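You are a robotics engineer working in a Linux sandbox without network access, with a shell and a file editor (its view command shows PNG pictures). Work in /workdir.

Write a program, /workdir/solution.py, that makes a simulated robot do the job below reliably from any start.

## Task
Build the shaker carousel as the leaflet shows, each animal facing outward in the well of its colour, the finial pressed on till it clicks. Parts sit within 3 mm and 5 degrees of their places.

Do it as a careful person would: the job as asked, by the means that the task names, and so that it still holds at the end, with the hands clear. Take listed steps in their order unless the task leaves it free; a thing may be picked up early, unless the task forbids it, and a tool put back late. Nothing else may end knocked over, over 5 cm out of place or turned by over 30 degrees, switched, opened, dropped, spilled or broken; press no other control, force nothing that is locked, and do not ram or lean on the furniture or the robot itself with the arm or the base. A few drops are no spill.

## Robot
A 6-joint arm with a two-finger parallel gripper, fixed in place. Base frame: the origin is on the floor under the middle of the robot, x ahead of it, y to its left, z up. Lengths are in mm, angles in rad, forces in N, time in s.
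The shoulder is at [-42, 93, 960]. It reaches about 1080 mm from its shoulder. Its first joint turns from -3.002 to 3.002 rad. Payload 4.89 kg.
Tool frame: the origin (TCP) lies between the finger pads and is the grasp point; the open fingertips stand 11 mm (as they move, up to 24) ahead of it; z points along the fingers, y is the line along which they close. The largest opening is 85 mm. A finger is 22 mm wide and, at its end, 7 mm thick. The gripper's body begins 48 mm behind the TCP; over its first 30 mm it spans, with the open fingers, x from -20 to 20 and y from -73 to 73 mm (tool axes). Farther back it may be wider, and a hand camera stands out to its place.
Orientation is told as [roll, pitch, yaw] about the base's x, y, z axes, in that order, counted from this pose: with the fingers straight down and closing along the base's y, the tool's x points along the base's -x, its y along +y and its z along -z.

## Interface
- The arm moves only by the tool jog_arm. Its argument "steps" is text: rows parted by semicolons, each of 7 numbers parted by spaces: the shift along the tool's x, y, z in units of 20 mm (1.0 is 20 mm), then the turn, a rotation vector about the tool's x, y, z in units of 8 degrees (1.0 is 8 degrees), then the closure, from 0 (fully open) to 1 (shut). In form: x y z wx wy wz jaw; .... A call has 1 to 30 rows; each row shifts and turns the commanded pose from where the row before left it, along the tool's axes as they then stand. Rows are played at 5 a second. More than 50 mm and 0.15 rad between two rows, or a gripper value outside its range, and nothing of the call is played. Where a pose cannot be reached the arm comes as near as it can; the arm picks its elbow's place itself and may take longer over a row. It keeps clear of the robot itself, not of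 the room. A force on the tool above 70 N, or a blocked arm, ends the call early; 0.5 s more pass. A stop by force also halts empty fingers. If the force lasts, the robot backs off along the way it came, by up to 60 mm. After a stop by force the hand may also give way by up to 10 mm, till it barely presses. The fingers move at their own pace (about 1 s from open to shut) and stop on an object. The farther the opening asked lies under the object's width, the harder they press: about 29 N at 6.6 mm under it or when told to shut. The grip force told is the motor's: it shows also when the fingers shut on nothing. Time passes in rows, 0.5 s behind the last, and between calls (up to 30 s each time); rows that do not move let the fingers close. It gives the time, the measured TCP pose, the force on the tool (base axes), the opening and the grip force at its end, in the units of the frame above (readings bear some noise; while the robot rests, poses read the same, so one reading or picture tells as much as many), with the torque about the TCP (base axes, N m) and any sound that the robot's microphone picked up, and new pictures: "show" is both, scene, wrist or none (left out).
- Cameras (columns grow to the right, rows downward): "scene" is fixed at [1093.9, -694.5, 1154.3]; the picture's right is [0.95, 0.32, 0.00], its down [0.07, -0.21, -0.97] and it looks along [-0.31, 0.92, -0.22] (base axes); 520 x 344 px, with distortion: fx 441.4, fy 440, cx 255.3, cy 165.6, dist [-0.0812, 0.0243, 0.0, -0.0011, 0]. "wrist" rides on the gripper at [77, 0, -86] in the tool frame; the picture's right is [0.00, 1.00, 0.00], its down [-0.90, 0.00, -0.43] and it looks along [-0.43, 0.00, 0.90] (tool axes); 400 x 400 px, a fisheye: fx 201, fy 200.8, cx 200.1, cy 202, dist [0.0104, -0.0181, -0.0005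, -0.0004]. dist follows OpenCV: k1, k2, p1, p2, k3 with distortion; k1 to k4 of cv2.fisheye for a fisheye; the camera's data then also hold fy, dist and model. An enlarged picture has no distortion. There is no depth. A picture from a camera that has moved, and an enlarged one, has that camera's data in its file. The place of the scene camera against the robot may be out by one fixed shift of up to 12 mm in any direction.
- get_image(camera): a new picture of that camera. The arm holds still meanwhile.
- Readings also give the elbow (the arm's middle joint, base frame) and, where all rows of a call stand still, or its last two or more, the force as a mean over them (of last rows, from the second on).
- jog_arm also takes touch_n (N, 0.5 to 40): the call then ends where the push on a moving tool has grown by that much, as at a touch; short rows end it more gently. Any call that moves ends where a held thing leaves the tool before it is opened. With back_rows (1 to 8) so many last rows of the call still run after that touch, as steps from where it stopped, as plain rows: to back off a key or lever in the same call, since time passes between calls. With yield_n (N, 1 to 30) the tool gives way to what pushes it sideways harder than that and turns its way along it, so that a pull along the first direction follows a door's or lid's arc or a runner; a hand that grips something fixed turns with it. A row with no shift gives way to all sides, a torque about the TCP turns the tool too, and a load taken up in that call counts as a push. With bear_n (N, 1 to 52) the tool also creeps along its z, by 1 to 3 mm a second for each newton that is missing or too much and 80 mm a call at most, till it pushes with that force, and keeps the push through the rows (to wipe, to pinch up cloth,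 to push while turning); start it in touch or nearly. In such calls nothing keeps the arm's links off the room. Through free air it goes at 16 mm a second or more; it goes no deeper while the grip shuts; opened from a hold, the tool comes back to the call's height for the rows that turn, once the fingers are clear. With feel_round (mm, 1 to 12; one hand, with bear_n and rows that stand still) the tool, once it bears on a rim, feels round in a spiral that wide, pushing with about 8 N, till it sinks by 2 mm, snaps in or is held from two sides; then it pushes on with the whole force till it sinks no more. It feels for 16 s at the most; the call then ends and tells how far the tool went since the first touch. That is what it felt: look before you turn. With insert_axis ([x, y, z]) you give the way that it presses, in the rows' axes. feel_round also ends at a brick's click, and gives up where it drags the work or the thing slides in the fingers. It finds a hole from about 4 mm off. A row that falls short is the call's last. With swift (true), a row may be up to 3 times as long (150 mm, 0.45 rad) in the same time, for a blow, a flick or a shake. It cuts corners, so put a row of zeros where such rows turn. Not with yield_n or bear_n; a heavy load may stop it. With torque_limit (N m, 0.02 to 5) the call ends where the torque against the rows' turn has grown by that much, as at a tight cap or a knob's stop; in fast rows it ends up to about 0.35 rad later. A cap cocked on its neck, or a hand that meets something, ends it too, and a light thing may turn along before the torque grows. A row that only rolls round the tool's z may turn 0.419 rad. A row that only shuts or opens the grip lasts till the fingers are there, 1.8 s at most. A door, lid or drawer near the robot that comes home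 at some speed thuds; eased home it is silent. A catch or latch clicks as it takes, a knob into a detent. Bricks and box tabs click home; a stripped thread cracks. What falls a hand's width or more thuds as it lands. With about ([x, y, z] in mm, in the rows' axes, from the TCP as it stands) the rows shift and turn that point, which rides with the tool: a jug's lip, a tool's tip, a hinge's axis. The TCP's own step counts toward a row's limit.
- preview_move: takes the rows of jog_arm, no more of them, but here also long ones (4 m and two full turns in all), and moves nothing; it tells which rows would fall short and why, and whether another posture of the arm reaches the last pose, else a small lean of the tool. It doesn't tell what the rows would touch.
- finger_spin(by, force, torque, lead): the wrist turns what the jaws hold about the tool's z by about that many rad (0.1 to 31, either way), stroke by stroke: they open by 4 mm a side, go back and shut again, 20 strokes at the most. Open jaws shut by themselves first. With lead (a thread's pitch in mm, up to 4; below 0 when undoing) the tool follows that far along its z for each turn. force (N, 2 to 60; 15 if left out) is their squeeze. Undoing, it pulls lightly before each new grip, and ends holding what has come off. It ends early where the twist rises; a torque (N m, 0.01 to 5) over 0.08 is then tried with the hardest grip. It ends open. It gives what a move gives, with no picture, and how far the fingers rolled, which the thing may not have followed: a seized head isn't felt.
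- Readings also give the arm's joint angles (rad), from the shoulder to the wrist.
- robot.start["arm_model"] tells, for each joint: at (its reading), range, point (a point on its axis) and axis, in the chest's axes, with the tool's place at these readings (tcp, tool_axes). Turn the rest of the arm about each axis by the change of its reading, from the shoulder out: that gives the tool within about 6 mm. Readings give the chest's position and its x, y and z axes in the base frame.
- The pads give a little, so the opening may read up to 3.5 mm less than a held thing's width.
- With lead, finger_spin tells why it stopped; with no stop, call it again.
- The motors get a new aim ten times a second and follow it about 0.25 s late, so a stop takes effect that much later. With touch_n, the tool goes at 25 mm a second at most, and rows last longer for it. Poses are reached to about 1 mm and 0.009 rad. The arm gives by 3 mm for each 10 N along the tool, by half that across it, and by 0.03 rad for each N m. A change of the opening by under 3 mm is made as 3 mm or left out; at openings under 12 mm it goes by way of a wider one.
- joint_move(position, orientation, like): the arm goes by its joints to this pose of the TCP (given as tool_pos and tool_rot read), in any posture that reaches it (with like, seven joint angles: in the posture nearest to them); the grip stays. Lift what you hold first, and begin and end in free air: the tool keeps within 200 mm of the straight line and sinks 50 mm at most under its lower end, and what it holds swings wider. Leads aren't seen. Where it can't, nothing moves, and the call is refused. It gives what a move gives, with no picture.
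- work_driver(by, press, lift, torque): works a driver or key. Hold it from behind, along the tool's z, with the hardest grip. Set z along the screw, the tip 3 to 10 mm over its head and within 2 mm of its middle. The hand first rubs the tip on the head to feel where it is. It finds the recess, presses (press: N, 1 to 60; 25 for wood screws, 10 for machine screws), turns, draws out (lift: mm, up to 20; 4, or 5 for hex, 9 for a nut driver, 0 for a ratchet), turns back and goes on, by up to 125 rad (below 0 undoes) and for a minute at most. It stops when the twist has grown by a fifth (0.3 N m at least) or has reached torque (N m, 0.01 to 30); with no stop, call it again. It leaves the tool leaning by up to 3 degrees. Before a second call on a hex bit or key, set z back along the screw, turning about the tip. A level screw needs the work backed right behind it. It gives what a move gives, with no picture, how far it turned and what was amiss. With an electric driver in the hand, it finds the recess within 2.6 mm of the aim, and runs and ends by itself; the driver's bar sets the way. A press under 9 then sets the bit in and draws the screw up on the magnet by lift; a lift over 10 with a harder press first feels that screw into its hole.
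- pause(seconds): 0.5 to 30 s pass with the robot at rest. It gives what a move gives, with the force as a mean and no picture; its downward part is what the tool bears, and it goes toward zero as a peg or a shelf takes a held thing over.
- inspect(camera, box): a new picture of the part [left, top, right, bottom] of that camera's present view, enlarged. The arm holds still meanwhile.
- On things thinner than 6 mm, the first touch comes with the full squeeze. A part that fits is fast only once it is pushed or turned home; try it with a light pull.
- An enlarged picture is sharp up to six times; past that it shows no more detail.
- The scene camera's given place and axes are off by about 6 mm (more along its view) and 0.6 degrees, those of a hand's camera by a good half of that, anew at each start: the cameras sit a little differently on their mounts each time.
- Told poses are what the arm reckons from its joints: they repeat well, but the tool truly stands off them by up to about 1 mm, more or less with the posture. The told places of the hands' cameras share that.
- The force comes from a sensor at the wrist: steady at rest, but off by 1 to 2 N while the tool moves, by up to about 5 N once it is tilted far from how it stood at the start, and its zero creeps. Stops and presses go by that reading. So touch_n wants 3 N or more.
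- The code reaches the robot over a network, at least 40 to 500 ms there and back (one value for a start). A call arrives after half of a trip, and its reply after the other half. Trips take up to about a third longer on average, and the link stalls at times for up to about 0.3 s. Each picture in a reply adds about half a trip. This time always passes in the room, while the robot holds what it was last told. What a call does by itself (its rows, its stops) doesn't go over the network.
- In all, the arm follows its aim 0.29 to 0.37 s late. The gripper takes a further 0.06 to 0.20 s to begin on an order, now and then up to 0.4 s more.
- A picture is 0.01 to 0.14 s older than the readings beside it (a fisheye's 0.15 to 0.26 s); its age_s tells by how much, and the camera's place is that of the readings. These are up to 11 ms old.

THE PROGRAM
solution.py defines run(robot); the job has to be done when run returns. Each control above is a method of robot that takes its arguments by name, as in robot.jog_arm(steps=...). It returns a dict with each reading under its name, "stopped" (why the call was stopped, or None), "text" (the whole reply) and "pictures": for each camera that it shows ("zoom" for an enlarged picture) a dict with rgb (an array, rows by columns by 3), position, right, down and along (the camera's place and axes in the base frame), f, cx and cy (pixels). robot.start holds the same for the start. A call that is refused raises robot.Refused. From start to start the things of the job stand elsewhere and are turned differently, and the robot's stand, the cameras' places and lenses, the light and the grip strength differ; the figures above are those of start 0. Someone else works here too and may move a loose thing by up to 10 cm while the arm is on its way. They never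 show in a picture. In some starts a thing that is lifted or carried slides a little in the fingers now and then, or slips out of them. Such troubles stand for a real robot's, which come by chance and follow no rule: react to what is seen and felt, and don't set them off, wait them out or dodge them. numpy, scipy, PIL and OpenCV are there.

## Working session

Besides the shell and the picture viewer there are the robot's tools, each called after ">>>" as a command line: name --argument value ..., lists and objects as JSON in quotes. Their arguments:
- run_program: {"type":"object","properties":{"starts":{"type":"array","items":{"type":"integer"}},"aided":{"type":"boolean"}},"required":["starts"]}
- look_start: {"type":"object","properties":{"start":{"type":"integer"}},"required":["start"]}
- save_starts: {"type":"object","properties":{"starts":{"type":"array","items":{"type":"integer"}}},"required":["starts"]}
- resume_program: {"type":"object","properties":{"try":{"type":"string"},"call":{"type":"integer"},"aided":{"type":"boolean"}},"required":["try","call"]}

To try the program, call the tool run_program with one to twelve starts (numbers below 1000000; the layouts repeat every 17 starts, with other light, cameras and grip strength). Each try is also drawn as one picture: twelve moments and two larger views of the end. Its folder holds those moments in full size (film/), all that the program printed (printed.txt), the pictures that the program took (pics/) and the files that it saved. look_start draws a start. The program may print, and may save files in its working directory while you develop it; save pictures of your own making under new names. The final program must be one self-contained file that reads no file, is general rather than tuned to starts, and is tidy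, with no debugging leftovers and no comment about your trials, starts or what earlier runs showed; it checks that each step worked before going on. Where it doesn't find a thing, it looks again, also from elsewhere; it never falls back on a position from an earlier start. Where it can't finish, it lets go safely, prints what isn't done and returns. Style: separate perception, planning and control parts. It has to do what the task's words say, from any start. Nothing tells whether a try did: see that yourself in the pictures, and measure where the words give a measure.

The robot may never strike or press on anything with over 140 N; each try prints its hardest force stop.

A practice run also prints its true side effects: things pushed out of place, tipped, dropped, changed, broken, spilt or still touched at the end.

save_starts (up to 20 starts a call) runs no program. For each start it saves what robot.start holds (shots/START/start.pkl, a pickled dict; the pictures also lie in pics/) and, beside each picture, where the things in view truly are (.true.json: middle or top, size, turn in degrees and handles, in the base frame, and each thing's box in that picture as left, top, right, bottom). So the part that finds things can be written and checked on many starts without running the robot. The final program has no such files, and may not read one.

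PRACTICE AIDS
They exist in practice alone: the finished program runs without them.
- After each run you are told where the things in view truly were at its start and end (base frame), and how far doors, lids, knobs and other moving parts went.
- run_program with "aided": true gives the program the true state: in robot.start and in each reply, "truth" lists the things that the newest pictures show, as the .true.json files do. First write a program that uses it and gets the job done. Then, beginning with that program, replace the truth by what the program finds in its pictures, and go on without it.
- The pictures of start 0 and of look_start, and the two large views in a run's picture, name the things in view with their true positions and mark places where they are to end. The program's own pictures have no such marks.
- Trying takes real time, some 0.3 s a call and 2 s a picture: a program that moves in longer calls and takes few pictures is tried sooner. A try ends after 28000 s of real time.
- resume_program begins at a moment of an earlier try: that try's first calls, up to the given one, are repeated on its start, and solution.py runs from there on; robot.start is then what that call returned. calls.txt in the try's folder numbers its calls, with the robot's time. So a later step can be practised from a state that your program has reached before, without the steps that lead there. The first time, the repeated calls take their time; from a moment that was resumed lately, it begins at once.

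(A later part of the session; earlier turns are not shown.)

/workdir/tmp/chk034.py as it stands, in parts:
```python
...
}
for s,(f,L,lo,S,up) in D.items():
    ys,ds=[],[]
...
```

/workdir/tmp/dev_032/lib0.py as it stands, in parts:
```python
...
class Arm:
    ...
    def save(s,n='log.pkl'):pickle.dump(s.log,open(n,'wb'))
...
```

View /workdir/tmp/a.png

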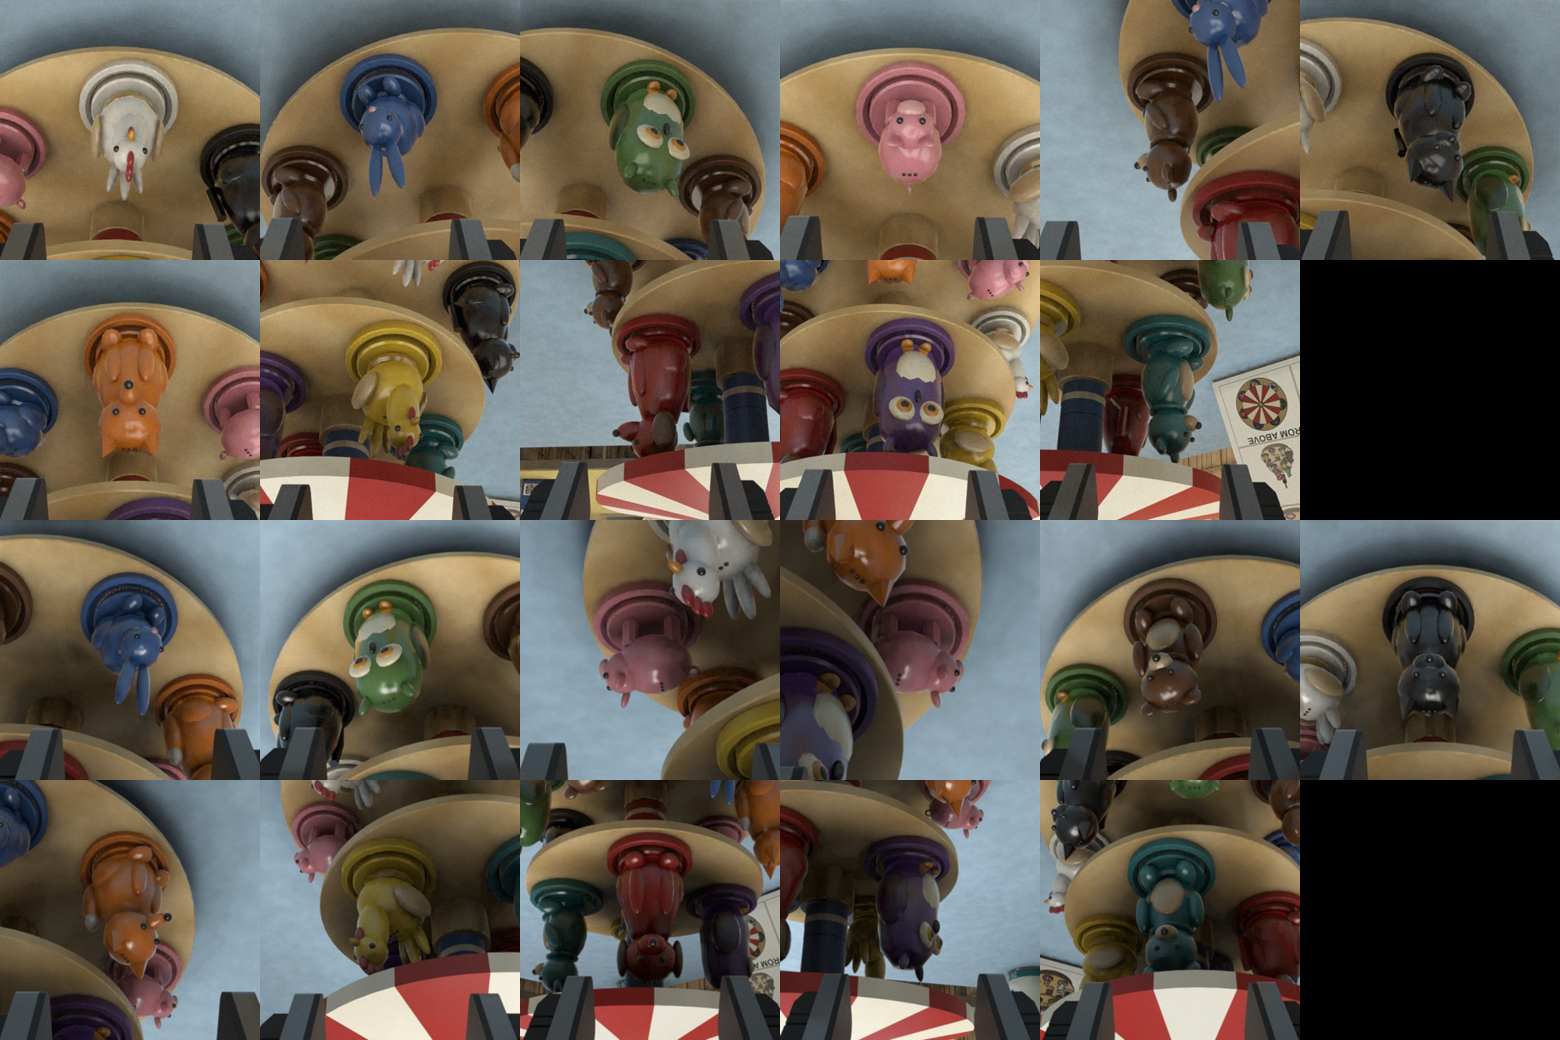

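>>> run_program --starts '[313,314,315,316,317,318,319,320,321,322,323,324]' --aided false

```text
start 313: the program ran to its end; ended at 1274 s after 610 calls; force stops 0; side effects: none; picture: runs/035_start313/film.png
truly, at the start (base frame, mm): carousel foot middle [601.0, 101.0, 778.0], turned 71.0 degrees; brass bearing middle [854.0, 204.0, 745.0], turned -132.0 degrees; large tray middle [831.0, 377.0, 754.0], turned 177.0 degrees; hen shaker middle [653.0, -239.0, 771.0], turned 129.0 degrees; pig shaker middle [891.0, -123.0, 761.0], turned -97.0 degrees; fox shaker middle [656.0, -317.0, 778.0], turned 63.0 degrees; rabbit shaker middle [496.0, -63.0, 776.0], turned -26.0 degrees; bear shaker middle [500.0, -361.0, 775.0], turned 83.0 degrees; owl shaker middle [598.0, -70.0, 774.0], turned -11.0 degrees; cat shaker middle [544.0, -168.0, 778.0], turned -130.0 degrees; thick column middle [568.0, 489.0, 796.0], turned -133.0 degrees; small tray middle [853.0, 14.0, 754.0], turned 104.0 degrees; hen shaker middle [556.0, -272.0, 771.0], turned 100.0 degrees; owl shaker middle [763.0, -135.0, 774.0], turned 104.0 degrees; dog shaker middle [479.0, -127.0, 778.0], turned -2.0 degrees; bear shaker middle [855.0, -190.0, 775.0], turned 130.0 degrees
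truly, at the end (base frame, mm): carousel foot middle [601.0, 101.0, 778.0], turned 71.0 degrees; large tray middle [601.0, 101.0, 784.0], turned 158.0 degrees; hen shaker middle [633.0, 179.0, 807.0], turned 158.0 degrees; pig shaker middle [560.0, 175.0, 797.0], turned -150.0 degrees; fox shaker middle [518.0, 115.0, 814.0], turned -99.0 degrees; rabbit shaker middle [538.0, 45.0, 812.0], turned -48.0 degrees; bear shaker middle [606.0, 16.0, 811.0], turned 4.0 degrees; owl shaker middle [672.0, 52.0, 810.0], turned 55.0 degrees; cat shaker middle [682.0, 125.0, 814.0], turned 106.0 degrees; thick column middle [601.0, 101.0, 854.0], turned -177.0 degrees; small tray middle [601.0, 102.0, 878.0], turned 159.0 degrees; hen shaker middle [620.0, 151.0, 901.0], turned 160.0 degrees; owl shaker middle [551.0, 121.0, 904.0], turned -111.0 degrees; dog shaker middle [582.0, 52.0, 908.0], turned -20.0 degrees; bear shaker middle [651.0, 83.0, 905.0], turned 68.0 degrees; thin column middle [601.0, 102.0, 946.0], turned -119.0 degrees
Setback: the fingers did not close on the bearing.
Setback: the bearing has slipped out of the fingers.
The carousel is built and the finial has clicked.

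start 314: the program ran to its end; ended at 893 s after 446 calls; force stops 0; side effects: none; picture: runs/035_start314/film.png
truly, at the start (base frame, mm): carousel foot middle [451.0, 520.0, 778.0], turned -27.0 degrees; brass bearing middle [112.0, 857.0, 745.0], turned -27.0 degrees; large tray middle [356.0, 843.0, 754.0], turned -50.0 degrees; hen shaker middle [591.0, 225.0, 771.0], turned 75.0 degrees; pig shaker middle [867.0, 138.0, 761.0], turned 83.0 degrees; fox shaker middle [729.0, 186.0, 778.0], turned -1.0 degrees; rabbit shaker middle [795.0, 329.0, 776.0], turned 133.0 degrees; bear shaker middle [606.0, 383.0, 775.0], turned -31.0 degrees; owl shaker middle [551.0, 346.0, 774.0], turned -152.0 degrees; cat shaker middle [663.0, 437.0, 778.0], turned 71.0 degrees; thick column middle [225.0, 645.0, 796.0], turned -158.0 degrees; small tray middle [748.0, 550.0, 754.0], turned -35.0 degrees; hen shaker middle [718.0, 279.0, 771.0], turned 151.0 degrees; owl shaker middle [699.0, 359.0, 774.0], turned 95.0 degrees; dog shaker middle [812.0, 220.0, 778.0], turned 135.0 degrees; bear shaker middle [545.0, 682.0, 775.0], turned 2.0 degrees
truly, at the end (base frame, mm): carousel foot middle [450.0, 520.0, 778.0], turned -27.0 degrees; large tray middle [450.0, 520.0, 784.0], turned -68.0 degrees; hen shaker middle [372.0, 488.0, 807.0], turned -68.0 degrees; pig shaker middle [427.0, 439.0, 797.0], turned -17.0 degrees; fox shaker middle [500.0, 451.0, 814.0], turned 36.0 degrees; bear shaker middle [508.0, 583.0, 811.0], turned 138.0 degrees; owl shaker middle [436.0, 604.0, 810.0], turned -171.0 degrees; cat shaker middle [376.0, 562.0, 814.0], turned -120.0 degrees; thick column middle [451.0, 520.0, 854.0], turned 178.0 degrees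; small tray middle [451.0, 520.0, 878.0], turned -68.0 degrees; hen shaker middle [402.0, 501.0, 901.0], turned -68.0 degrees; owl shaker middle [471.0, 470.0, 904.0], turned 22.0 degrees; dog shaker middle [499.0, 539.0, 908.0], turned 111.0 degrees; bear shaker middle [431.0, 570.0, 905.0], turned -159.0 degrees; thin column middle [451.0, 520.0, 946.0], turned -63.0 degrees; striped roof middle [451.0, 520.0, 973.0], turned 112.0 degrees
The carousel is built and the finial has clicked.

start 315: the program ran to its end; ended at 998 s after 451 calls; force stops 0; side effects: none; picture: runs/035_start315/film.png
truly, at the start (base frame, mm): carousel foot middle [580.0, 460.0, 778.0], turned -41.0 degrees; brass bearing middle [375.0, 505.0, 745.0], turned -80.0 degrees; large tray middle [521.0, 750.0, 754.0], turned -134.0 degrees; hen shaker middle [695.0, 668.0, 771.0], turned -55.0 degrees; pig shaker middle [764.0, 356.0, 761.0], turned -8.0 degrees; fox shaker middle [726.0, 85.0, 778.0], turned -108.0 degrees; rabbit shaker middle [912.0, 279.0, 776.0], turned -127.0 degrees; bear shaker middle [1031.0, 168.0, 775.0], turned 72.0 degrees; owl shaker middle [852.0, 20.0, 774.0], turned -157.0 degrees; cat shaker middle [826.0, 275.0, 778.0], turned 172.0 degrees; thick column middle [258.0, 691.0, 796.0], turned -72.0 degrees; small tray middle [862.0, 493.0, 754.0], turned -41.0 degrees; hen shaker middle [698.0, 193.0, 771.0], turned 158.0 degrees; owl shaker middle [931.0, 191.0, 774.0], turned 173.0 degrees; dog shaker middle [791.0, 209.0, 778.0], turned 93.0 degrees; bear shaker middle [654.0, 273.0, 775.0], turned -18.0 degrees
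truly, at the end (base frame, mm): carousel foot middle [580.0, 460.0, 778.0], turned -41.0 degrees; large tray middle [580.0, 460.0, 784.0], turned -155.0 degrees; hen shaker middle [544.0, 536.0, 807.0], turned -155.0 degrees; pig shaker middle [497.0, 480.0, 797.0], turned -103.0 degrees; fox shaker middle [513.0, 408.0, 814.0], turned -51.0 degrees; rabbit shaker middle [578.0, 376.0, 812.0], turned -2.0 degrees; bear shaker middle [646.0, 406.0, 811.0], turned 51.0 degrees; owl shaker middle [663.0, 479.0, 810.0], turned 102.0 degrees; cat shaker middle [617.0, 536.0, 814.0], turned 153.0 degrees; thick column middle [580.0, 460.0, 854.0], turned -114.0 degrees; small tray middle [580.0, 460.0, 878.0], turned -155.0 degrees; hen shaker middle [557.0, 509.0, 901.0], turned -154.0 degrees; owl shaker middle [531.0, 438.0, 904.0], turned -65.0 degrees; dog shaker middle [603.0, 413.0, 908.0], turned 24.0 degrees; bear shaker middle [628.0, 483.0, 905.0], turned 115.0 degrees; thin column middle [580.0, 461.0, 946.0], turned -82.0 degrees
The carousel is built and the finial has clicked.

start 316: the program ran to its end; ended at 1197 s after 538 calls; force stops 0; side effects: none; picture: runs/035_start316/film.png
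truly, at the start (base frame, mm): carousel foot middle [551.0, 538.0, 778.0], turned 138.0 degrees; brass bearing middle [198.0, 857.0, 745.0], turned 85.0 degrees; large tray middle [461.0, 782.0, 754.0], turned -42.0 degrees; hen shaker middle [847.0, 193.0, 771.0], turned 135.0 degrees; pig shaker middle [828.0, 270.0, 761.0], turned -47.0 degrees; fox shaker middle [796.0, 162.0, 778.0], turned 136.0 degrees; rabbit shaker middle [825.0, 378.0, 776.0], turned 165.0 degrees; bear shaker middle [759.0, 258.0, 775.0], turned 135.0 degrees; owl shaker middle [640.0, 307.0, 774.0], turned -133.0 degrees; cat shaker middle [806.0, 657.0, 778.0], turned -5.0 degrees; thick column middle [250.0, 770.0, 796.0], turned 91.0 degrees; small tray middle [883.0, 532.0, 754.0], turned -37.0 degrees; hen shaker middle [694.0, 386.0, 771.0], turned -63.0 degrees; owl shaker middle [735.0, 709.0, 774.0], turned -47.0 degrees; dog shaker middle [727.0, 191.0, 778.0], turned 135.0 degrees; bear shaker middle [723.0, 597.0, 775.0], turned 146.0 degrees
truly, at the end (base frame, mm): carousel foot middle [549.0, 537.0, 778.0], turned 138.0 degrees; large tray middle [549.0, 537.0, 784.0], turned -76.0 degrees; hen shaker middle [466.0, 517.0, 807.0], turned -76.0 degrees; pig shaker middle [513.0, 459.0, 797.0], turned -24.0 degrees; fox shaker middle [587.0, 461.0, 814.0], turned 27.0 degrees; rabbit shaker middle [631.0, 520.0, 812.0], turned 76.0 degrees; bear shaker middle [614.0, 592.0, 811.0], turned 130.0 degrees; owl shaker middle [547.0, 623.0, 810.0], turned -179.0 degrees; cat shaker middle [481.0, 589.0, 814.0], turned -127.0 degrees; thick column middle [548.0, 537.0, 854.0], turned 59.0 degrees; small tray middle [548.0, 537.0, 878.0], turned -77.0 degrees; hen shaker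 middle [497.0, 526.0, 901.0], turned -77.0 degrees; owl shaker middle [560.0, 484.0, 904.0], turned 13.0 degrees; dog shaker middle [598.0, 549.0, 908.0], turned 104.0 degrees; bear shaker middle [536.0, 589.0, 905.0], turned -167.0 degrees; thin column middle [548.0, 537.0, 946.0], turned -42.0 degrees
Setback: the white hen does not sit right.
The carousel is built and the finial has clicked.

start 317: the program ran to its end; ended at 962 s after 489 calls; force stops 0; side effects: none; picture: runs/035_start317/film.png
truly, at the start (base frame, mm): carousel foot middle [479.0, 612.0, 778.0], turned -48.0 degrees; brass bearing middle [284.0, 731.0, 745.0], turned 154.0 degrees; large tray middle [377.0, 933.0, 754.0], turned 112.0 degrees; hen shaker middle [571.0, 410.0, 771.0], turned -48.0 degrees; pig shaker middle [512.0, 338.0, 761.0], turned 123.0 degrees; fox shaker middle [407.0, 458.0, 778.0], turned -66.0 degrees; rabbit shaker middle [767.0, 183.0, 776.0], turned -29.0 degrees; bear shaker middle [779.0, 270.0, 775.0], turned -27.0 degrees; owl shaker middle [655.0, 300.0, 774.0], turned -99.0 degrees; cat shaker middle [558.0, 284.0, 778.0], turned 15.0 degrees; thick column middle [346.0, 521.0, 796.0], turned -4.0 degrees; small tray middle [751.0, 532.0, 754.0], turned -59.0 degrees; hen shaker middle [668.0, 181.0, 771.0], turned -130.0 degrees; owl shaker middle [888.0, 303.0, 774.0], turned 115.0 degrees; dog shaker middle [606.0, 357.0, 778.0], turned 139.0 degrees; bear shaker middle [444.0, 383.0, 775.0], turned 35.0 degrees
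truly, at the end (base frame, mm): carousel foot middle [479.0, 612.0, 778.0], turned -48.0 degrees; large tray middle [478.0, 612.0, 784.0], turned 90.0 degrees; hen shaker middle [564.0, 611.0, 807.0], turned 91.0 degrees; pig shaker middle [532.0, 678.0, 797.0], turned 141.0 degrees; fox shaker middle [460.0, 695.0, 814.0], turned -167.0 degrees; rabbit shaker middle [402.0, 649.0, 812.0], turned -116.0 degrees; bear shaker middle [402.0, 576.0, 811.0], turned -65.0 degrees; owl shaker middle [459.0, 528.0, 810.0], turned -13.0 degrees; cat shaker middle [531.0, 546.0, 814.0], turned 38.0 degrees; thick column middle [479.0, 612.0, 854.0], turned -4.0 degrees; small tray middle [479.0, 612.0, 878.0], turned 90.0 degrees; hen shaker middle [532.0, 612.0, 901.0], turned 90.0 degrees; owl shaker middle [478.0, 666.0, 904.0], turned -180.0 degrees; dog shaker middle [427.0, 612.0, 908.0], turned -90.0 degrees; bear shaker middle [479.0, 559.0, 905.0], turned 0.0 degrees; thin column middle [479.0, 612.0, 946.0], turned -59.0 degrees
Setback: the pink pig cannot be put there as it is held.
The carousel is built and the finial has clicked.

start 318: the program ran to its end; ended at 1315 s after 575 calls; force stops 0; side effects: none; picture: runs/035_start318/film.png
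truly, at the start (base frame, mm): carousel foot middle [540.0, 601.0, 778.0], turned -31.0 degrees; brass bearing middle [288.0, 807.0, 745.0], turned -163.0 degrees; large tray middle [461.0, 907.0, 754.0], turned -44.0 degrees; hen shaker middle [715.0, 213.0, 771.0], turned -66.0 degrees; pig shaker middle [627.0, 444.0, 761.0], turned 167.0 degrees; fox shaker middle [767.0, 351.0, 778.0], turned -45.0 degrees; rabbit shaker middle [758.0, 272.0, 776.0], turned 110.0 degrees; bear shaker middle [842.0, 324.0, 775.0], turned 152.0 degrees; owl shaker middle [635.0, 306.0, 774.0], turned -82.0 degrees; cat shaker middle [667.0, 374.0, 778.0], turned -87.0 degrees; thick column middle [658.0, 708.0, 796.0], turned 35.0 degrees; small tray middle [832.0, 558.0, 754.0], turned -49.0 degrees; hen shaker middle [823.0, 209.0, 771.0], turned -8.0 degrees; owl shaker middle [924.0, 229.0, 774.0], turned -25.0 degrees; dog shaker middle [450.0, 465.0, 778.0], turned 88.0 degrees; bear shaker middle [732.0, 472.0, 775.0], turned 2.0 degrees
truly, at the end (base frame, mm): carousel foot middle [540.0, 601.0, 778.0], turned -31.0 degrees; large tray middle [540.0, 601.0, 784.0], turned -66.0 degrees; hen shaker middle [464.0, 567.0, 807.0], turned -65.0 degrees; pig shaker middle [519.0, 519.0, 797.0], turned -14.0 degrees; fox shaker middle [592.0, 534.0, 814.0], turned 38.0 degrees; rabbit shaker middle [624.0, 599.0, 812.0], turned 88.0 degrees; bear shaker middle [595.0, 667.0, 811.0], turned 141.0 degrees; owl shaker middle [523.0, 685.0, 810.0], turned -169.0 degrees; cat shaker middle [464.0, 640.0, 814.0], turned -117.0 degrees; thick column middle [540.0, 601.0, 854.0], turned 37.0 degrees; small tray middle [540.0, 602.0, 878.0], turned -66.0 degrees; hen shaker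 middle [492.0, 580.0, 901.0], turned -66.0 degrees; owl shaker middle [563.0, 553.0, 904.0], turned 24.0 degrees; dog shaker middle [587.0, 623.0, 908.0], turned 114.0 degrees; bear shaker middle [518.0, 651.0, 905.0], turned -156.0 degrees; thin column middle [540.0, 601.0, 946.0], turned -102.0 degrees
Setback: the brown bear cannot be put there as it is held.
Setback: the thin column has slipped out of the fingers.
The carousel is built and the finial has clicked.

start 319: the program ran to its end; ended at 1089 s after 500 calls; force stops 0; side effects: none; picture: runs/035_start319/film.png
truly, at the start (base frame, mm): carousel foot middle [747.0, 198.0, 778.0], turned 175.0 degrees; brass bearing middle [698.0, 674.0, 745.0], turned 10.0 degrees; large tray middle [814.0, 453.0, 754.0], turned -90.0 degrees; hen shaker middle [919.0, 247.0, 771.0], turned -133.0 degrees; pig shaker middle [687.0, -195.0, 761.0], turned 41.0 degrees; fox shaker middle [572.0, -147.0, 778.0], turned -169.0 degrees; rabbit shaker middle [738.0, 26.0, 776.0], turned -152.0 degrees; bear shaker middle [563.0, -42.0, 775.0], turned -129.0 degrees; owl shaker middle [903.0, -138.0, 774.0], turned 154.0 degrees; cat shaker middle [657.0, -325.0, 778.0], turned 13.0 degrees; thick column middle [563.0, 188.0, 796.0], turned 10.0 degrees; small tray middle [890.0, -8.0, 754.0], turned -92.0 degrees; hen shaker middle [804.0, -131.0, 771.0], turned 107.0 degrees; owl shaker middle [607.0, 45.0, 774.0], turned -80.0 degrees; dog shaker middle [558.0, -320.0, 778.0], turned -66.0 degrees; bear shaker middle [680.0, -90.0, 775.0], turned -159.0 degrees
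truly, at the end (base frame, mm): carousel foot middle [747.0, 198.0, 778.0], turned 175.0 degrees; large tray middle [747.0, 198.0, 784.0], turned -112.0 degrees; hen shaker middle [669.0, 229.0, 807.0], turned -112.0 degrees; pig shaker middle [673.0, 156.0, 797.0], turned -61.0 degrees; fox shaker middle [733.0, 115.0, 814.0], turned -9.0 degrees; rabbit shaker middle [805.0, 135.0, 812.0], turned 41.0 degrees; bear shaker middle [832.0, 203.0, 811.0], turned 94.0 degrees; owl shaker middle [796.0, 268.0, 810.0], turned 145.0 degrees; cat shaker middle [723.0, 280.0, 814.0], turned -164.0 degrees; thick column middle [747.0, 198.0, 854.0], turned 10.0 degrees; small tray middle [748.0, 198.0, 878.0], turned -112.0 degrees; hen shaker middle [699.0, 217.0, 901.0], turned -112.0 degrees; owl shaker middle [727.0, 148.0, 904.0], turned -22.0 degrees; dog shaker middle [796.0, 178.0, 908.0], turned 68.0 degrees; bear shaker middle [768.0, 247.0, 905.0], turned 158.0 degrees; thin column middle [748.0, 198.0, 946.0], turned -91.0 degrees
Setback: the blue rabbit is no longer where it was.
The carousel is built and the finial has clicked.

start 320: the program ran to its end; ended at 1265 s after 558 calls; force stops 0; side effects: none; picture: runs/035_start320/film.png
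truly, at the start (base frame, mm): carousel foot middle [471.0, 492.0, 778.0], turned 97.0 degrees; brass bearing middle [98.0, 796.0, 745.0], turned 24.0 degrees; large tray middle [291.0, 892.0, 754.0], turned -44.0 degrees; hen shaker middle [672.0, 610.0, 771.0], turned -108.0 degrees; pig shaker middle [873.0, 271.0, 761.0], turned 141.0 degrees; fox shaker middle [759.0, 188.0, 778.0], turned -93.0 degrees; rabbit shaker middle [555.0, 245.0, 776.0], turned 161.0 degrees; bear shaker middle [860.0, 150.0, 775.0], turned -21.0 degrees; owl shaker middle [714.0, 330.0, 774.0], turned 94.0 degrees; cat shaker middle [798.0, 116.0, 778.0], turned -117.0 degrees; thick column middle [295.0, 651.0, 796.0], turned 46.0 degrees; small tray middle [785.0, 452.0, 754.0], turned -50.0 degrees; hen shaker middle [580.0, 353.0, 771.0], turned -137.0 degrees; owl shaker middle [643.0, 401.0, 774.0], turned 90.0 degrees; dog shaker middle [644.0, 274.0, 778.0], turned 94.0 degrees; bear shaker middle [697.0, 235.0, 775.0], turned 28.0 degrees
truly, at the end (base frame, mm): carousel foot middle [469.0, 489.0, 778.0], turned 97.0 degrees; large tray middle [469.0, 488.0, 784.0], turned -71.0 degrees; hen shaker middle [389.0, 460.0, 807.0], turned -71.0 degrees; pig shaker middle [441.0, 407.0, 797.0], turned -20.0 degrees; fox shaker middle [514.0, 416.0, 814.0], turned 33.0 degrees; rabbit shaker middle [553.0, 479.0, 812.0], turned 84.0 degrees; bear shaker middle [529.0, 548.0, 811.0], turned 134.0 degrees; owl shaker middle [459.0, 573.0, 810.0], turned -174.0 degrees; cat shaker middle [397.0, 534.0, 814.0], turned -122.0 degrees; thick column middle [469.0, 489.0, 854.0], turned 20.0 degrees; small tray middle [469.0, 489.0, 878.0], turned -71.0 degrees; hen shaker middle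 [419.0, 471.0, 901.0], turned -70.0 degrees; owl shaker middle [487.0, 439.0, 904.0], turned 19.0 degrees; dog shaker middle [518.0, 506.0, 908.0], turned 110.0 degrees; bear shaker middle [451.0, 539.0, 905.0], turned -161.0 degrees; thin column middle [469.0, 489.0, 946.0], turned -67.0 degrees
Setback: the large tray does not sit right.
Setback: the fingers did not close on the green owl.
The carousel is built and the finial has clicked.

start 321: the program ran to its end; ended at 1202 s after 520 calls; force stops 0; side effects: none; picture: runs/035_start321/film.png
truly, at the start (base frame, mm): carousel foot middle [540.0, 639.0, 778.0], turned -40.0 degrees; brass bearing middle [352.0, 608.0, 745.0], turned -172.0 degrees; large tray middle [366.0, 904.0, 754.0], turned -122.0 degrees; hen shaker middle [759.0, 180.0, 771.0], turned -139.0 degrees; pig shaker middle [541.0, 422.0, 761.0], turned 153.0 degrees; fox shaker middle [840.0, 277.0, 778.0], turned 36.0 degrees; rabbit shaker middle [686.0, 447.0, 776.0], turned 100.0 degrees; bear shaker middle [942.0, 303.0, 775.0], turned 136.0 degrees; owl shaker middle [725.0, 253.0, 774.0], turned -61.0 degrees; cat shaker middle [635.0, 264.0, 778.0], turned -138.0 degrees; thick column middle [321.0, 685.0, 796.0], turned 55.0 degrees; small tray middle [781.0, 612.0, 754.0], turned -45.0 degrees; hen shaker middle [669.0, 329.0, 771.0], turned 44.0 degrees; owl shaker middle [629.0, 407.0, 774.0], turned -37.0 degrees; dog shaker middle [582.0, 482.0, 778.0], turned -41.0 degrees; bear shaker middle [694.0, 737.0, 775.0], turned 8.0 degrees
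truly, at the end (base frame, mm): carousel foot middle [540.0, 639.0, 778.0], turned -40.0 degrees; large tray middle [540.0, 639.0, 784.0], turned -136.0 degrees; hen shaker middle [482.0, 700.0, 807.0], turned -137.0 degrees; pig shaker middle [455.0, 632.0, 797.0], turned -85.0 degrees; fox shaker middle [493.0, 569.0, 814.0], turned -33.0 degrees; rabbit shaker middle [566.0, 559.0, 812.0], turned 18.0 degrees; bear shaker middle [620.0, 610.0, 811.0], turned 70.0 degrees; owl shaker middle [614.0, 683.0, 810.0], turned 121.0 degrees; cat shaker middle [552.0, 723.0, 814.0], turned 171.0 degrees; thick column middle [540.0, 639.0, 854.0], turned 32.0 degrees; small tray middle [540.0, 639.0, 878.0], turned -137.0 degrees; hen shaker middle [503.0, 678.0, 901.0], turned -137.0 degrees; owl shaker middle [501.0, 602.0, 904.0], turned -47.0 degrees; dog shaker middle [575.0, 601.0, 908.0], turned 43.0 degrees; bear shaker middle [579.0, 676.0, 905.0], turned 133.0 degrees; thin column middle [540.0, 639.0, 946.0], turned -60.0 degrees
Setback: the fingers did not close on the large tray.
The carousel is built and the finial has clicked.

start 322: the program ran to its end; ended at 974 s after 493 calls; force stops 0; side effects: none; picture: runs/035_start322/film.png
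truly, at the start (base frame, mm): carousel foot middle [566.0, 404.0, 778.0], turned -48.0 degrees; brass bearing middle [434.0, 486.0, 745.0], turned -97.0 degrees; large tray middle [511.0, 684.0, 754.0], turned -41.0 degrees; hen shaker middle [443.0, 317.0, 771.0], turned 180.0 degrees; pig shaker middle [896.0, 19.0, 761.0], turned 162.0 degrees; fox shaker middle [812.0, 87.0, 778.0], turned 50.0 degrees; rabbit shaker middle [755.0, 227.0, 776.0], turned -25.0 degrees; bear shaker middle [867.0, 124.0, 775.0], turned 47.0 degrees; owl shaker middle [692.0, 583.0, 774.0], turned -180.0 degrees; cat shaker middle [650.0, 169.0, 778.0], turned 169.0 degrees; thick column middle [356.0, 432.0, 796.0], turned 115.0 degrees; small tray middle [845.0, 383.0, 754.0], turned -40.0 degrees; hen shaker middle [754.0, 36.0, 771.0], turned 37.0 degrees; owl shaker middle [584.0, 219.0, 774.0], turned 107.0 degrees; dog shaker middle [689.0, 314.0, 778.0], turned 142.0 degrees; bear shaker middle [752.0, 142.0, 775.0], turned -36.0 degrees
truly, at the end (base frame, mm): carousel foot middle [566.0, 404.0, 778.0], turned -48.0 degrees; large tray middle [567.0, 404.0, 784.0], turned -69.0 degrees; hen shaker middle [488.0, 373.0, 807.0], turned -69.0 degrees; pig shaker middle [541.0, 323.0, 797.0], turned -17.0 degrees; fox shaker middle [614.0, 333.0, 814.0], turned 34.0 degrees; rabbit shaker middle [651.0, 397.0, 812.0], turned 89.0 degrees; bear shaker middle [626.0, 465.0, 811.0], turned 137.0 degrees; owl shaker middle [555.0, 488.0, 810.0], turned -172.0 degrees; cat shaker middle [493.0, 446.0, 814.0], turned -121.0 degrees; thick column middle [567.0, 403.0, 854.0], turned 91.0 degrees; small tray middle [567.0, 403.0, 878.0], turned -69.0 degrees; hen shaker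 middle [518.0, 383.0, 901.0], turned -69.0 degrees; owl shaker middle [586.0, 353.0, 904.0], turned 21.0 degrees; dog shaker middle [616.0, 422.0, 908.0], turned 109.0 degrees; bear shaker middle [547.0, 453.0, 905.0], turned -159.0 degrees; thin column middle [567.0, 403.0, 946.0], turned -63.0 degrees
Setback: the fingers did not close on the white hen.
The carousel is built and the finial has clicked.

start 323: the program ran to its end; ended at 948 s after 469 calls; force stops 0; side effects: none; picture: runs/035_start323/film.png
truly, at the start (base frame, mm): carousel foot middle [563.0, 637.0, 778.0], turned 134.0 degrees; brass bearing middle [353.0, 660.0, 745.0], turned -72.0 degrees; large tray middle [435.0, 831.0, 754.0], turned -45.0 degrees; hen shaker middle [651.0, 393.0, 771.0], turned -58.0 degrees; pig shaker middle [783.0, 450.0, 761.0], turned 55.0 degrees; fox shaker middle [769.0, 321.0, 778.0], turned 100.0 degrees; rabbit shaker middle [835.0, 207.0, 776.0], turned -57.0 degrees; bear shaker middle [650.0, 300.0, 775.0], turned 111.0 degrees; owl shaker middle [821.0, 366.0, 774.0], turned 113.0 degrees; cat shaker middle [485.0, 451.0, 778.0], turned -20.0 degrees; thick column middle [161.0, 805.0, 796.0], turned -113.0 degrees; small tray middle [842.0, 612.0, 754.0], turned -40.0 degrees; hen shaker middle [878.0, 411.0, 771.0], turned 88.0 degrees; owl shaker middle [746.0, 185.0, 774.0], turned 101.0 degrees; dog shaker middle [718.0, 281.0, 778.0], turned -52.0 degrees; bear shaker middle [823.0, 117.0, 775.0], turned 165.0 degrees
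truly, at the end (base frame, mm): carousel foot middle [563.0, 637.0, 778.0], turned 134.0 degrees; large tray middle [563.0, 637.0, 784.0], turned -68.0 degrees; hen shaker middle [486.0, 604.0, 807.0], turned -68.0 degrees; pig shaker middle [540.0, 554.0, 797.0], turned -16.0 degrees; fox shaker middle [613.0, 568.0, 814.0], turned 36.0 degrees; rabbit shaker middle [648.0, 631.0, 812.0], turned 87.0 degrees; bear shaker middle [619.0, 699.0, 811.0], turned 139.0 degrees; owl shaker middle [549.0, 719.0, 810.0], turned -170.0 degrees; cat shaker middle [489.0, 678.0, 814.0], turned -119.0 degrees; thick column middle [563.0, 637.0, 854.0], turned -136.0 degrees; small tray middle [563.0, 637.0, 878.0], turned -67.0 degrees; hen shaker middle [514.0, 616.0, 901.0], turned -67.0 degrees; owl shaker middle [583.0, 588.0, 904.0], turned 23.0 degrees; dog shaker middle [611.0, 656.0, 908.0], turned 113.0 degrees; bear shaker middle [542.0, 686.0, 905.0], turned -157.0 degrees; thin column middle [564.0, 637.0, 946.0], turned -73.0 degrees
Setback: the fingers did not close on the bearing.
The carousel is built and the finial has clicked.

start 324: the program ran to its end; ended at 1023 s after 467 calls; force stops 0; side effects: none; picture: runs/035_start324/film.png
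truly, at the start (base frame, mm): carousel foot middle [570.0, 594.0, 778.0], turned -45.0 degrees; brass bearing middle [489.0, 466.0, 745.0], turned -50.0 degrees; large tray middle [408.0, 884.0, 754.0], turned 97.0 degrees; hen shaker middle [853.0, 309.0, 771.0], turned -98.0 degrees; pig shaker middle [712.0, 421.0, 761.0], turned 59.0 degrees; fox shaker middle [895.0, 181.0, 778.0], turned -163.0 degrees; rabbit shaker middle [683.0, 320.0, 776.0], turned 95.0 degrees; bear shaker middle [740.0, 242.0, 775.0], turned -116.0 degrees; owl shaker middle [651.0, 484.0, 774.0], turned 134.0 degrees; cat shaker middle [604.0, 361.0, 778.0], turned 63.0 degrees; thick column middle [340.0, 652.0, 796.0], turned -92.0 degrees; small tray middle [831.0, 571.0, 754.0], turned -52.0 degrees; hen shaker middle [831.0, 211.0, 771.0], turned 18.0 degrees; owl shaker middle [802.0, 417.0, 774.0], turned 138.0 degrees; dog shaker middle [643.0, 259.0, 778.0], turned 96.0 degrees; bear shaker middle [756.0, 338.0, 775.0], turned 124.0 degrees
truly, at the end (base frame, mm): carousel foot middle [569.0, 593.0, 778.0], turned -45.0 degrees; large tray middle [570.0, 593.0, 784.0], turned 68.0 degrees; hen shaker middle [648.0, 562.0, 807.0], turned 68.0 degrees; pig shaker middle [644.0, 635.0, 797.0], turned 120.0 degrees; fox shaker middle [583.0, 677.0, 814.0], turned 171.0 degrees; rabbit shaker middle [513.0, 654.0, 812.0], turned -138.0 degrees; bear shaker middle [485.0, 588.0, 811.0], turned -86.0 degrees; owl shaker middle [521.0, 522.0, 810.0], turned -34.0 degrees; cat shaker middle [594.0, 512.0, 814.0], turned 16.0 degrees; thick column middle [569.0, 592.0, 854.0], turned -114.0 degrees; small tray middle [569.0, 593.0, 878.0], turned 68.0 degrees; hen shaker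 middle [618.0, 573.0, 901.0], turned 68.0 degrees; owl shaker middle [589.0, 643.0, 904.0], turned 158.0 degrees; dog shaker middle [521.0, 612.0, 908.0], turned -112.0 degrees; bear shaker middle [550.0, 544.0, 905.0], turned -22.0 degrees; thin column middle [569.0, 593.0, 946.0], turned -45.0 degrees
The carousel is built and the finial has clicked.
```

```bash
cd /workdir; python3 - <<'E'
import re
src=open('tmp/chk034.py').read()
new='''D={
313:((601,101),(601,101,158),[(633,179,158),(560,175,-150),(518,115,-99),(538,45,-48),(606,16,4),(672,52,55),(682,125,106)],(601,102,159),[(620,151,160),(551,121,-111),(582,52,-20),(651,83,68)]),
314:((450,520),(450,520,-68),[(372,488,-68),(427,439,-17),(500,451,36),N,(508,583,138),(436,604,-171),(376,562,-120)],(451,520,-68),[(402,501,-68),(471,470,22),(499,539,111),(431,570,-159)]),
315:((580,460),(580,460,-155),[(544,536,-155),(497,480,-103),(513,408,-51),(578,376,-2),(646,406,51),(663,479,102),(617,536,153)],(580,460,-155),[(557,509,-154),(531,438,-65),(603,413,24),(628,483,115)]),
316:((549,537),(549,537,-76),[(466,517,-76),(513,459,-24),(587,461,27),(631,520,76),(614,592,130),(547,623,-179),(481,589,-127)],(548,537,-77),[(497,526,-77),(560,484,13),(598,549,104),(536,589,-167)]),
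317:((479,612),(478,612,90),[(564,611,91),(532,678,141),(460,695,-167),(402,649,-116),(402,576,-65),(459,528,-13),(531,546,38)],(479,612,90),[(532,612,90),(478,666,-180),(427,612,-90),(479,559,0)]),
318:((540,601),(540,601,-66),[(464,567,-65),(519,519,-14),(592,534,38),(624,599,88),(595,667,141),(523,685,-169),(464,640,-117)],(540,602,-66),[(492,580,-66),(563,553,24),(587,623,114),(518,651,-156)]),
319:((747,198),(747,198,-112),[(669,229,-112),(673,156,-61),(733,115,-9),(805,135,41),(832,203,94),(796,268,145),(723,280,-164)],(748,198,-112),[(699,217,-112),(727,148,-22),(796,178,68),(768,247,158)]),
320:((469,489),(469,488,-71),[(389,460,-71),(441,407,-20),(514,416,33),(553,479,84),(529,548,134),(459,573,-174),(397,534,-122)],(469,489,-71),[(419,471,-70),(487,439,19),(518,506,110),(451,539,-161)]),
321:((540,639),(540,639,-136),[(482,700,-137),(455,632,-85),(493,569,-33),(566,559,18),(620,610,70),(614,683,121),(552,723,171)],(540,639,-137),[(503,678,-137),(501,602,-47),(575,601,43),(579,676,133)]),
322:((566,404),(567,404,-69),[(488,373,-69),(541,323,-17),(614,333,34),(651,397,89),(626,465,137),(555,488,-172),(493,446,-121)],(567,403,-69),[(518,383,-69),(586,353,21),(616,422,109),(547,453,-159)]),
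323:((563,637),(563,637,-68),[(486,604,-68),(540,554,-16),(613,568,36),(648,631,87),(619,699,139),(549,719,-170),(489,678,-119)],(563,637,-67),[(514,616,-67),(583,588,23),(611,656,113),(542,686,-157)]),
324:((569,593),(570,593,68),[(648,562,68),(644,635,120),(583,677,171),(513,654,-138),(485,588,-86),(521,522,-34),(594,512,16)],(569,593,68),[(618,573,68),(589,643,158),(521,612,-112),(550,544,-22)]),
}
'''
exec(src[:src.index('D={')]+new+src[src.index('for s,(f'):])
from PIL import Image
import glob
o=Image.new('RGB',(340*4,300*4))
for i,s in enumerate(range(313,325)):
    m=Image.open(sorted(glob.glob(f'runs/035_start{s}/film/*.png'))[-1]); 
    w,h=m.size
    o.paste(Image.open(f'runs/035_start{s}/film.png').crop((790,600,1130,900)),(340*(i%4),300*(i//4)))
for i,f in enumerate(sorted(glob.glob('runs/035_start314/pics/*.png'))[-12:-8]):
    m=Image.open(f); m.thumbnail((300,300)); o.paste(m,(340*i,900))
o.save('tmp/a.png')
E
cmp solution.py runs/035_start324/solution.py && echo same; grep -nE "open\(|np\.load|pickle|truth|imread" solution.py; cat runs/03[45]_start3*/printed.txt | sort | uniq -c | sort -rn
```

```text
313 n 11 max yaw 1.0 max off 1.3
314 n 10 max yaw 1.1 max off 1.6
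315 n 11 max yaw 1.3 max off 1.4
316 n 11 max yaw 2.3 max off 1.7
317 n 11 max yaw 1.0 max off 1.4
318 n 11 max yaw 1.3 max off 1.7
319 n 11 max yaw 1.3 max off 1.3
320 n 11 max yaw 1.1 max off 1.2
321 n 11 max yaw 1.6 max off 1.5
322 n 11 max yaw 3.7 max off 1.3
323 n 11 max yaw 1.3 max off 2.1
324 n 11 max yaw 0.9 max off 1.9
same
1229:        def is_open(part, place):
1234:            return min(misfits.get(part, 9) + np.clip(distance / 100 - 1, 0, 3), 9) if is_open(part, place) else 9
1237:            pose = next((pose for pose in self.disc_leads(disc) if is_open(disc, pose[:3, 3])), None)
     24 The carousel is built and the finial has clicked.
      3 Setback: the blue rabbit is no longer where it was.
      2 Setback: the fingers did not close on the large tray.
      2 Setback: the fingers did not close on the bearing.
      1 Setback: the white hen does not sit right.
      1 Setback: the thin column has slipped out of the fingers.
      1 Setback: the pink pig has slipped out of the fingers.
      1 Setback: the pink pig cannot be put there as it is held.
      1 Setback: the large tray does not sit right.
      1 Setback: the fingers did not close on the white hen.
      1 Setback: the fingers did not close on the purple owl.
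      1 Setback: the fingers did not close on the green owl.
      1 Setback: the fingers did not close on the brown bear.
      1 Setback: the brown bear cannot be put there as it is held.
      1 Setback: the blue rabbit does not sit right.
      1 Setback: the bearing has slipped out of the fingers.
```

View /workdir/tmp/a.png

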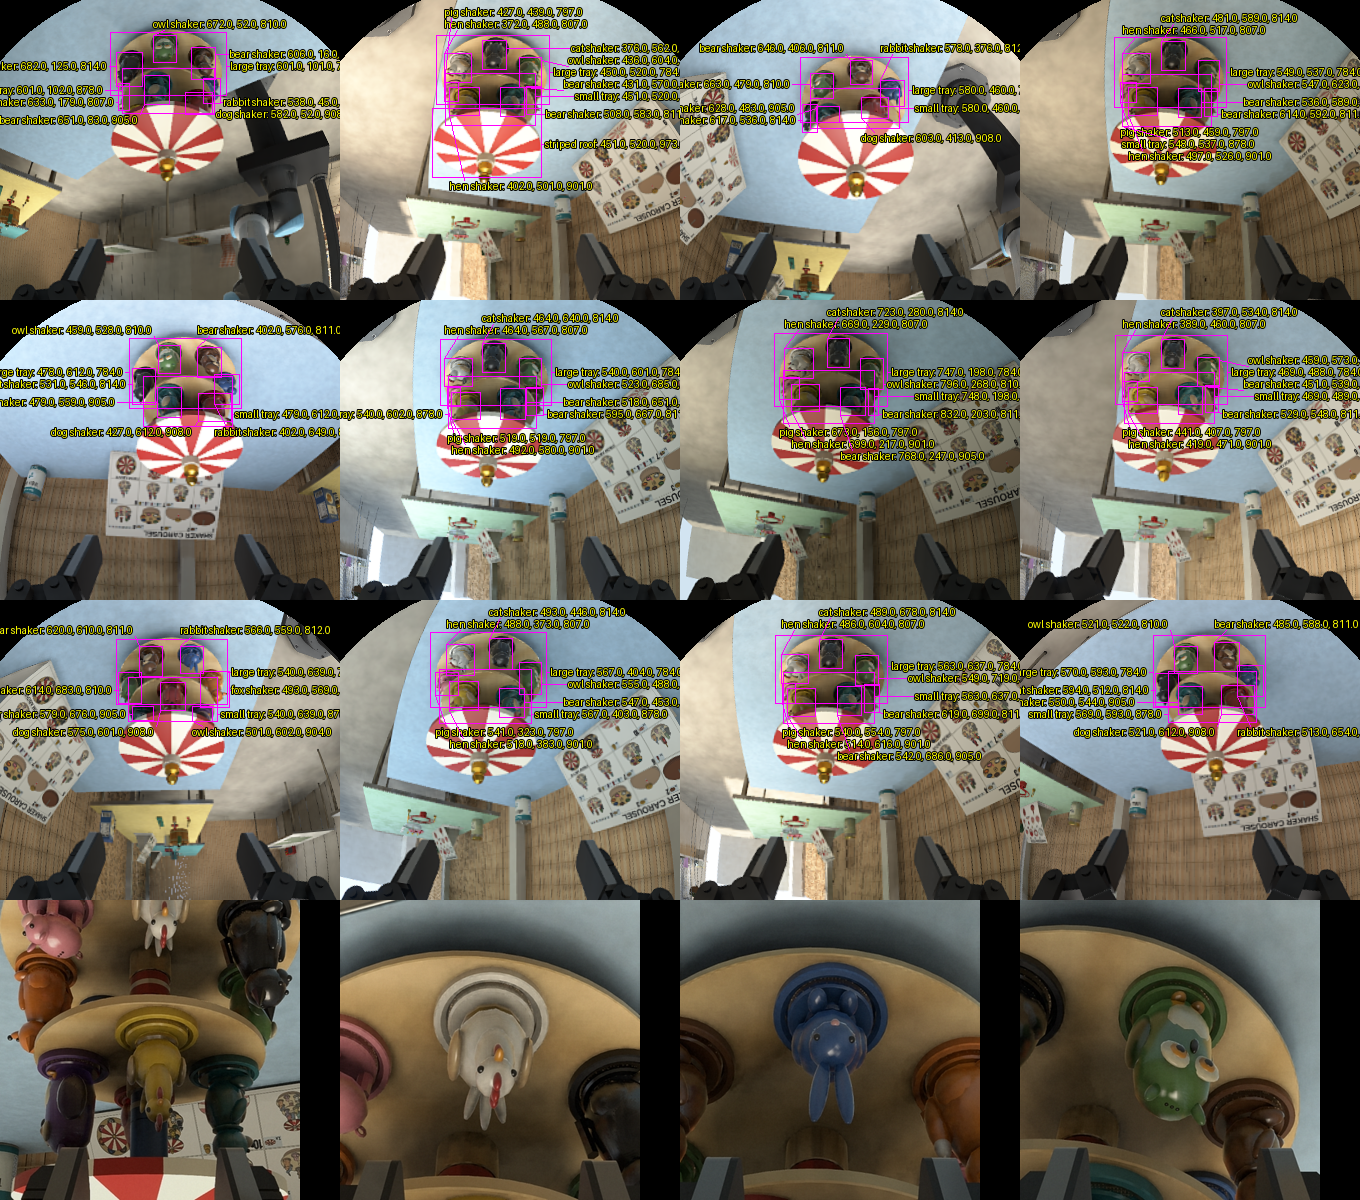

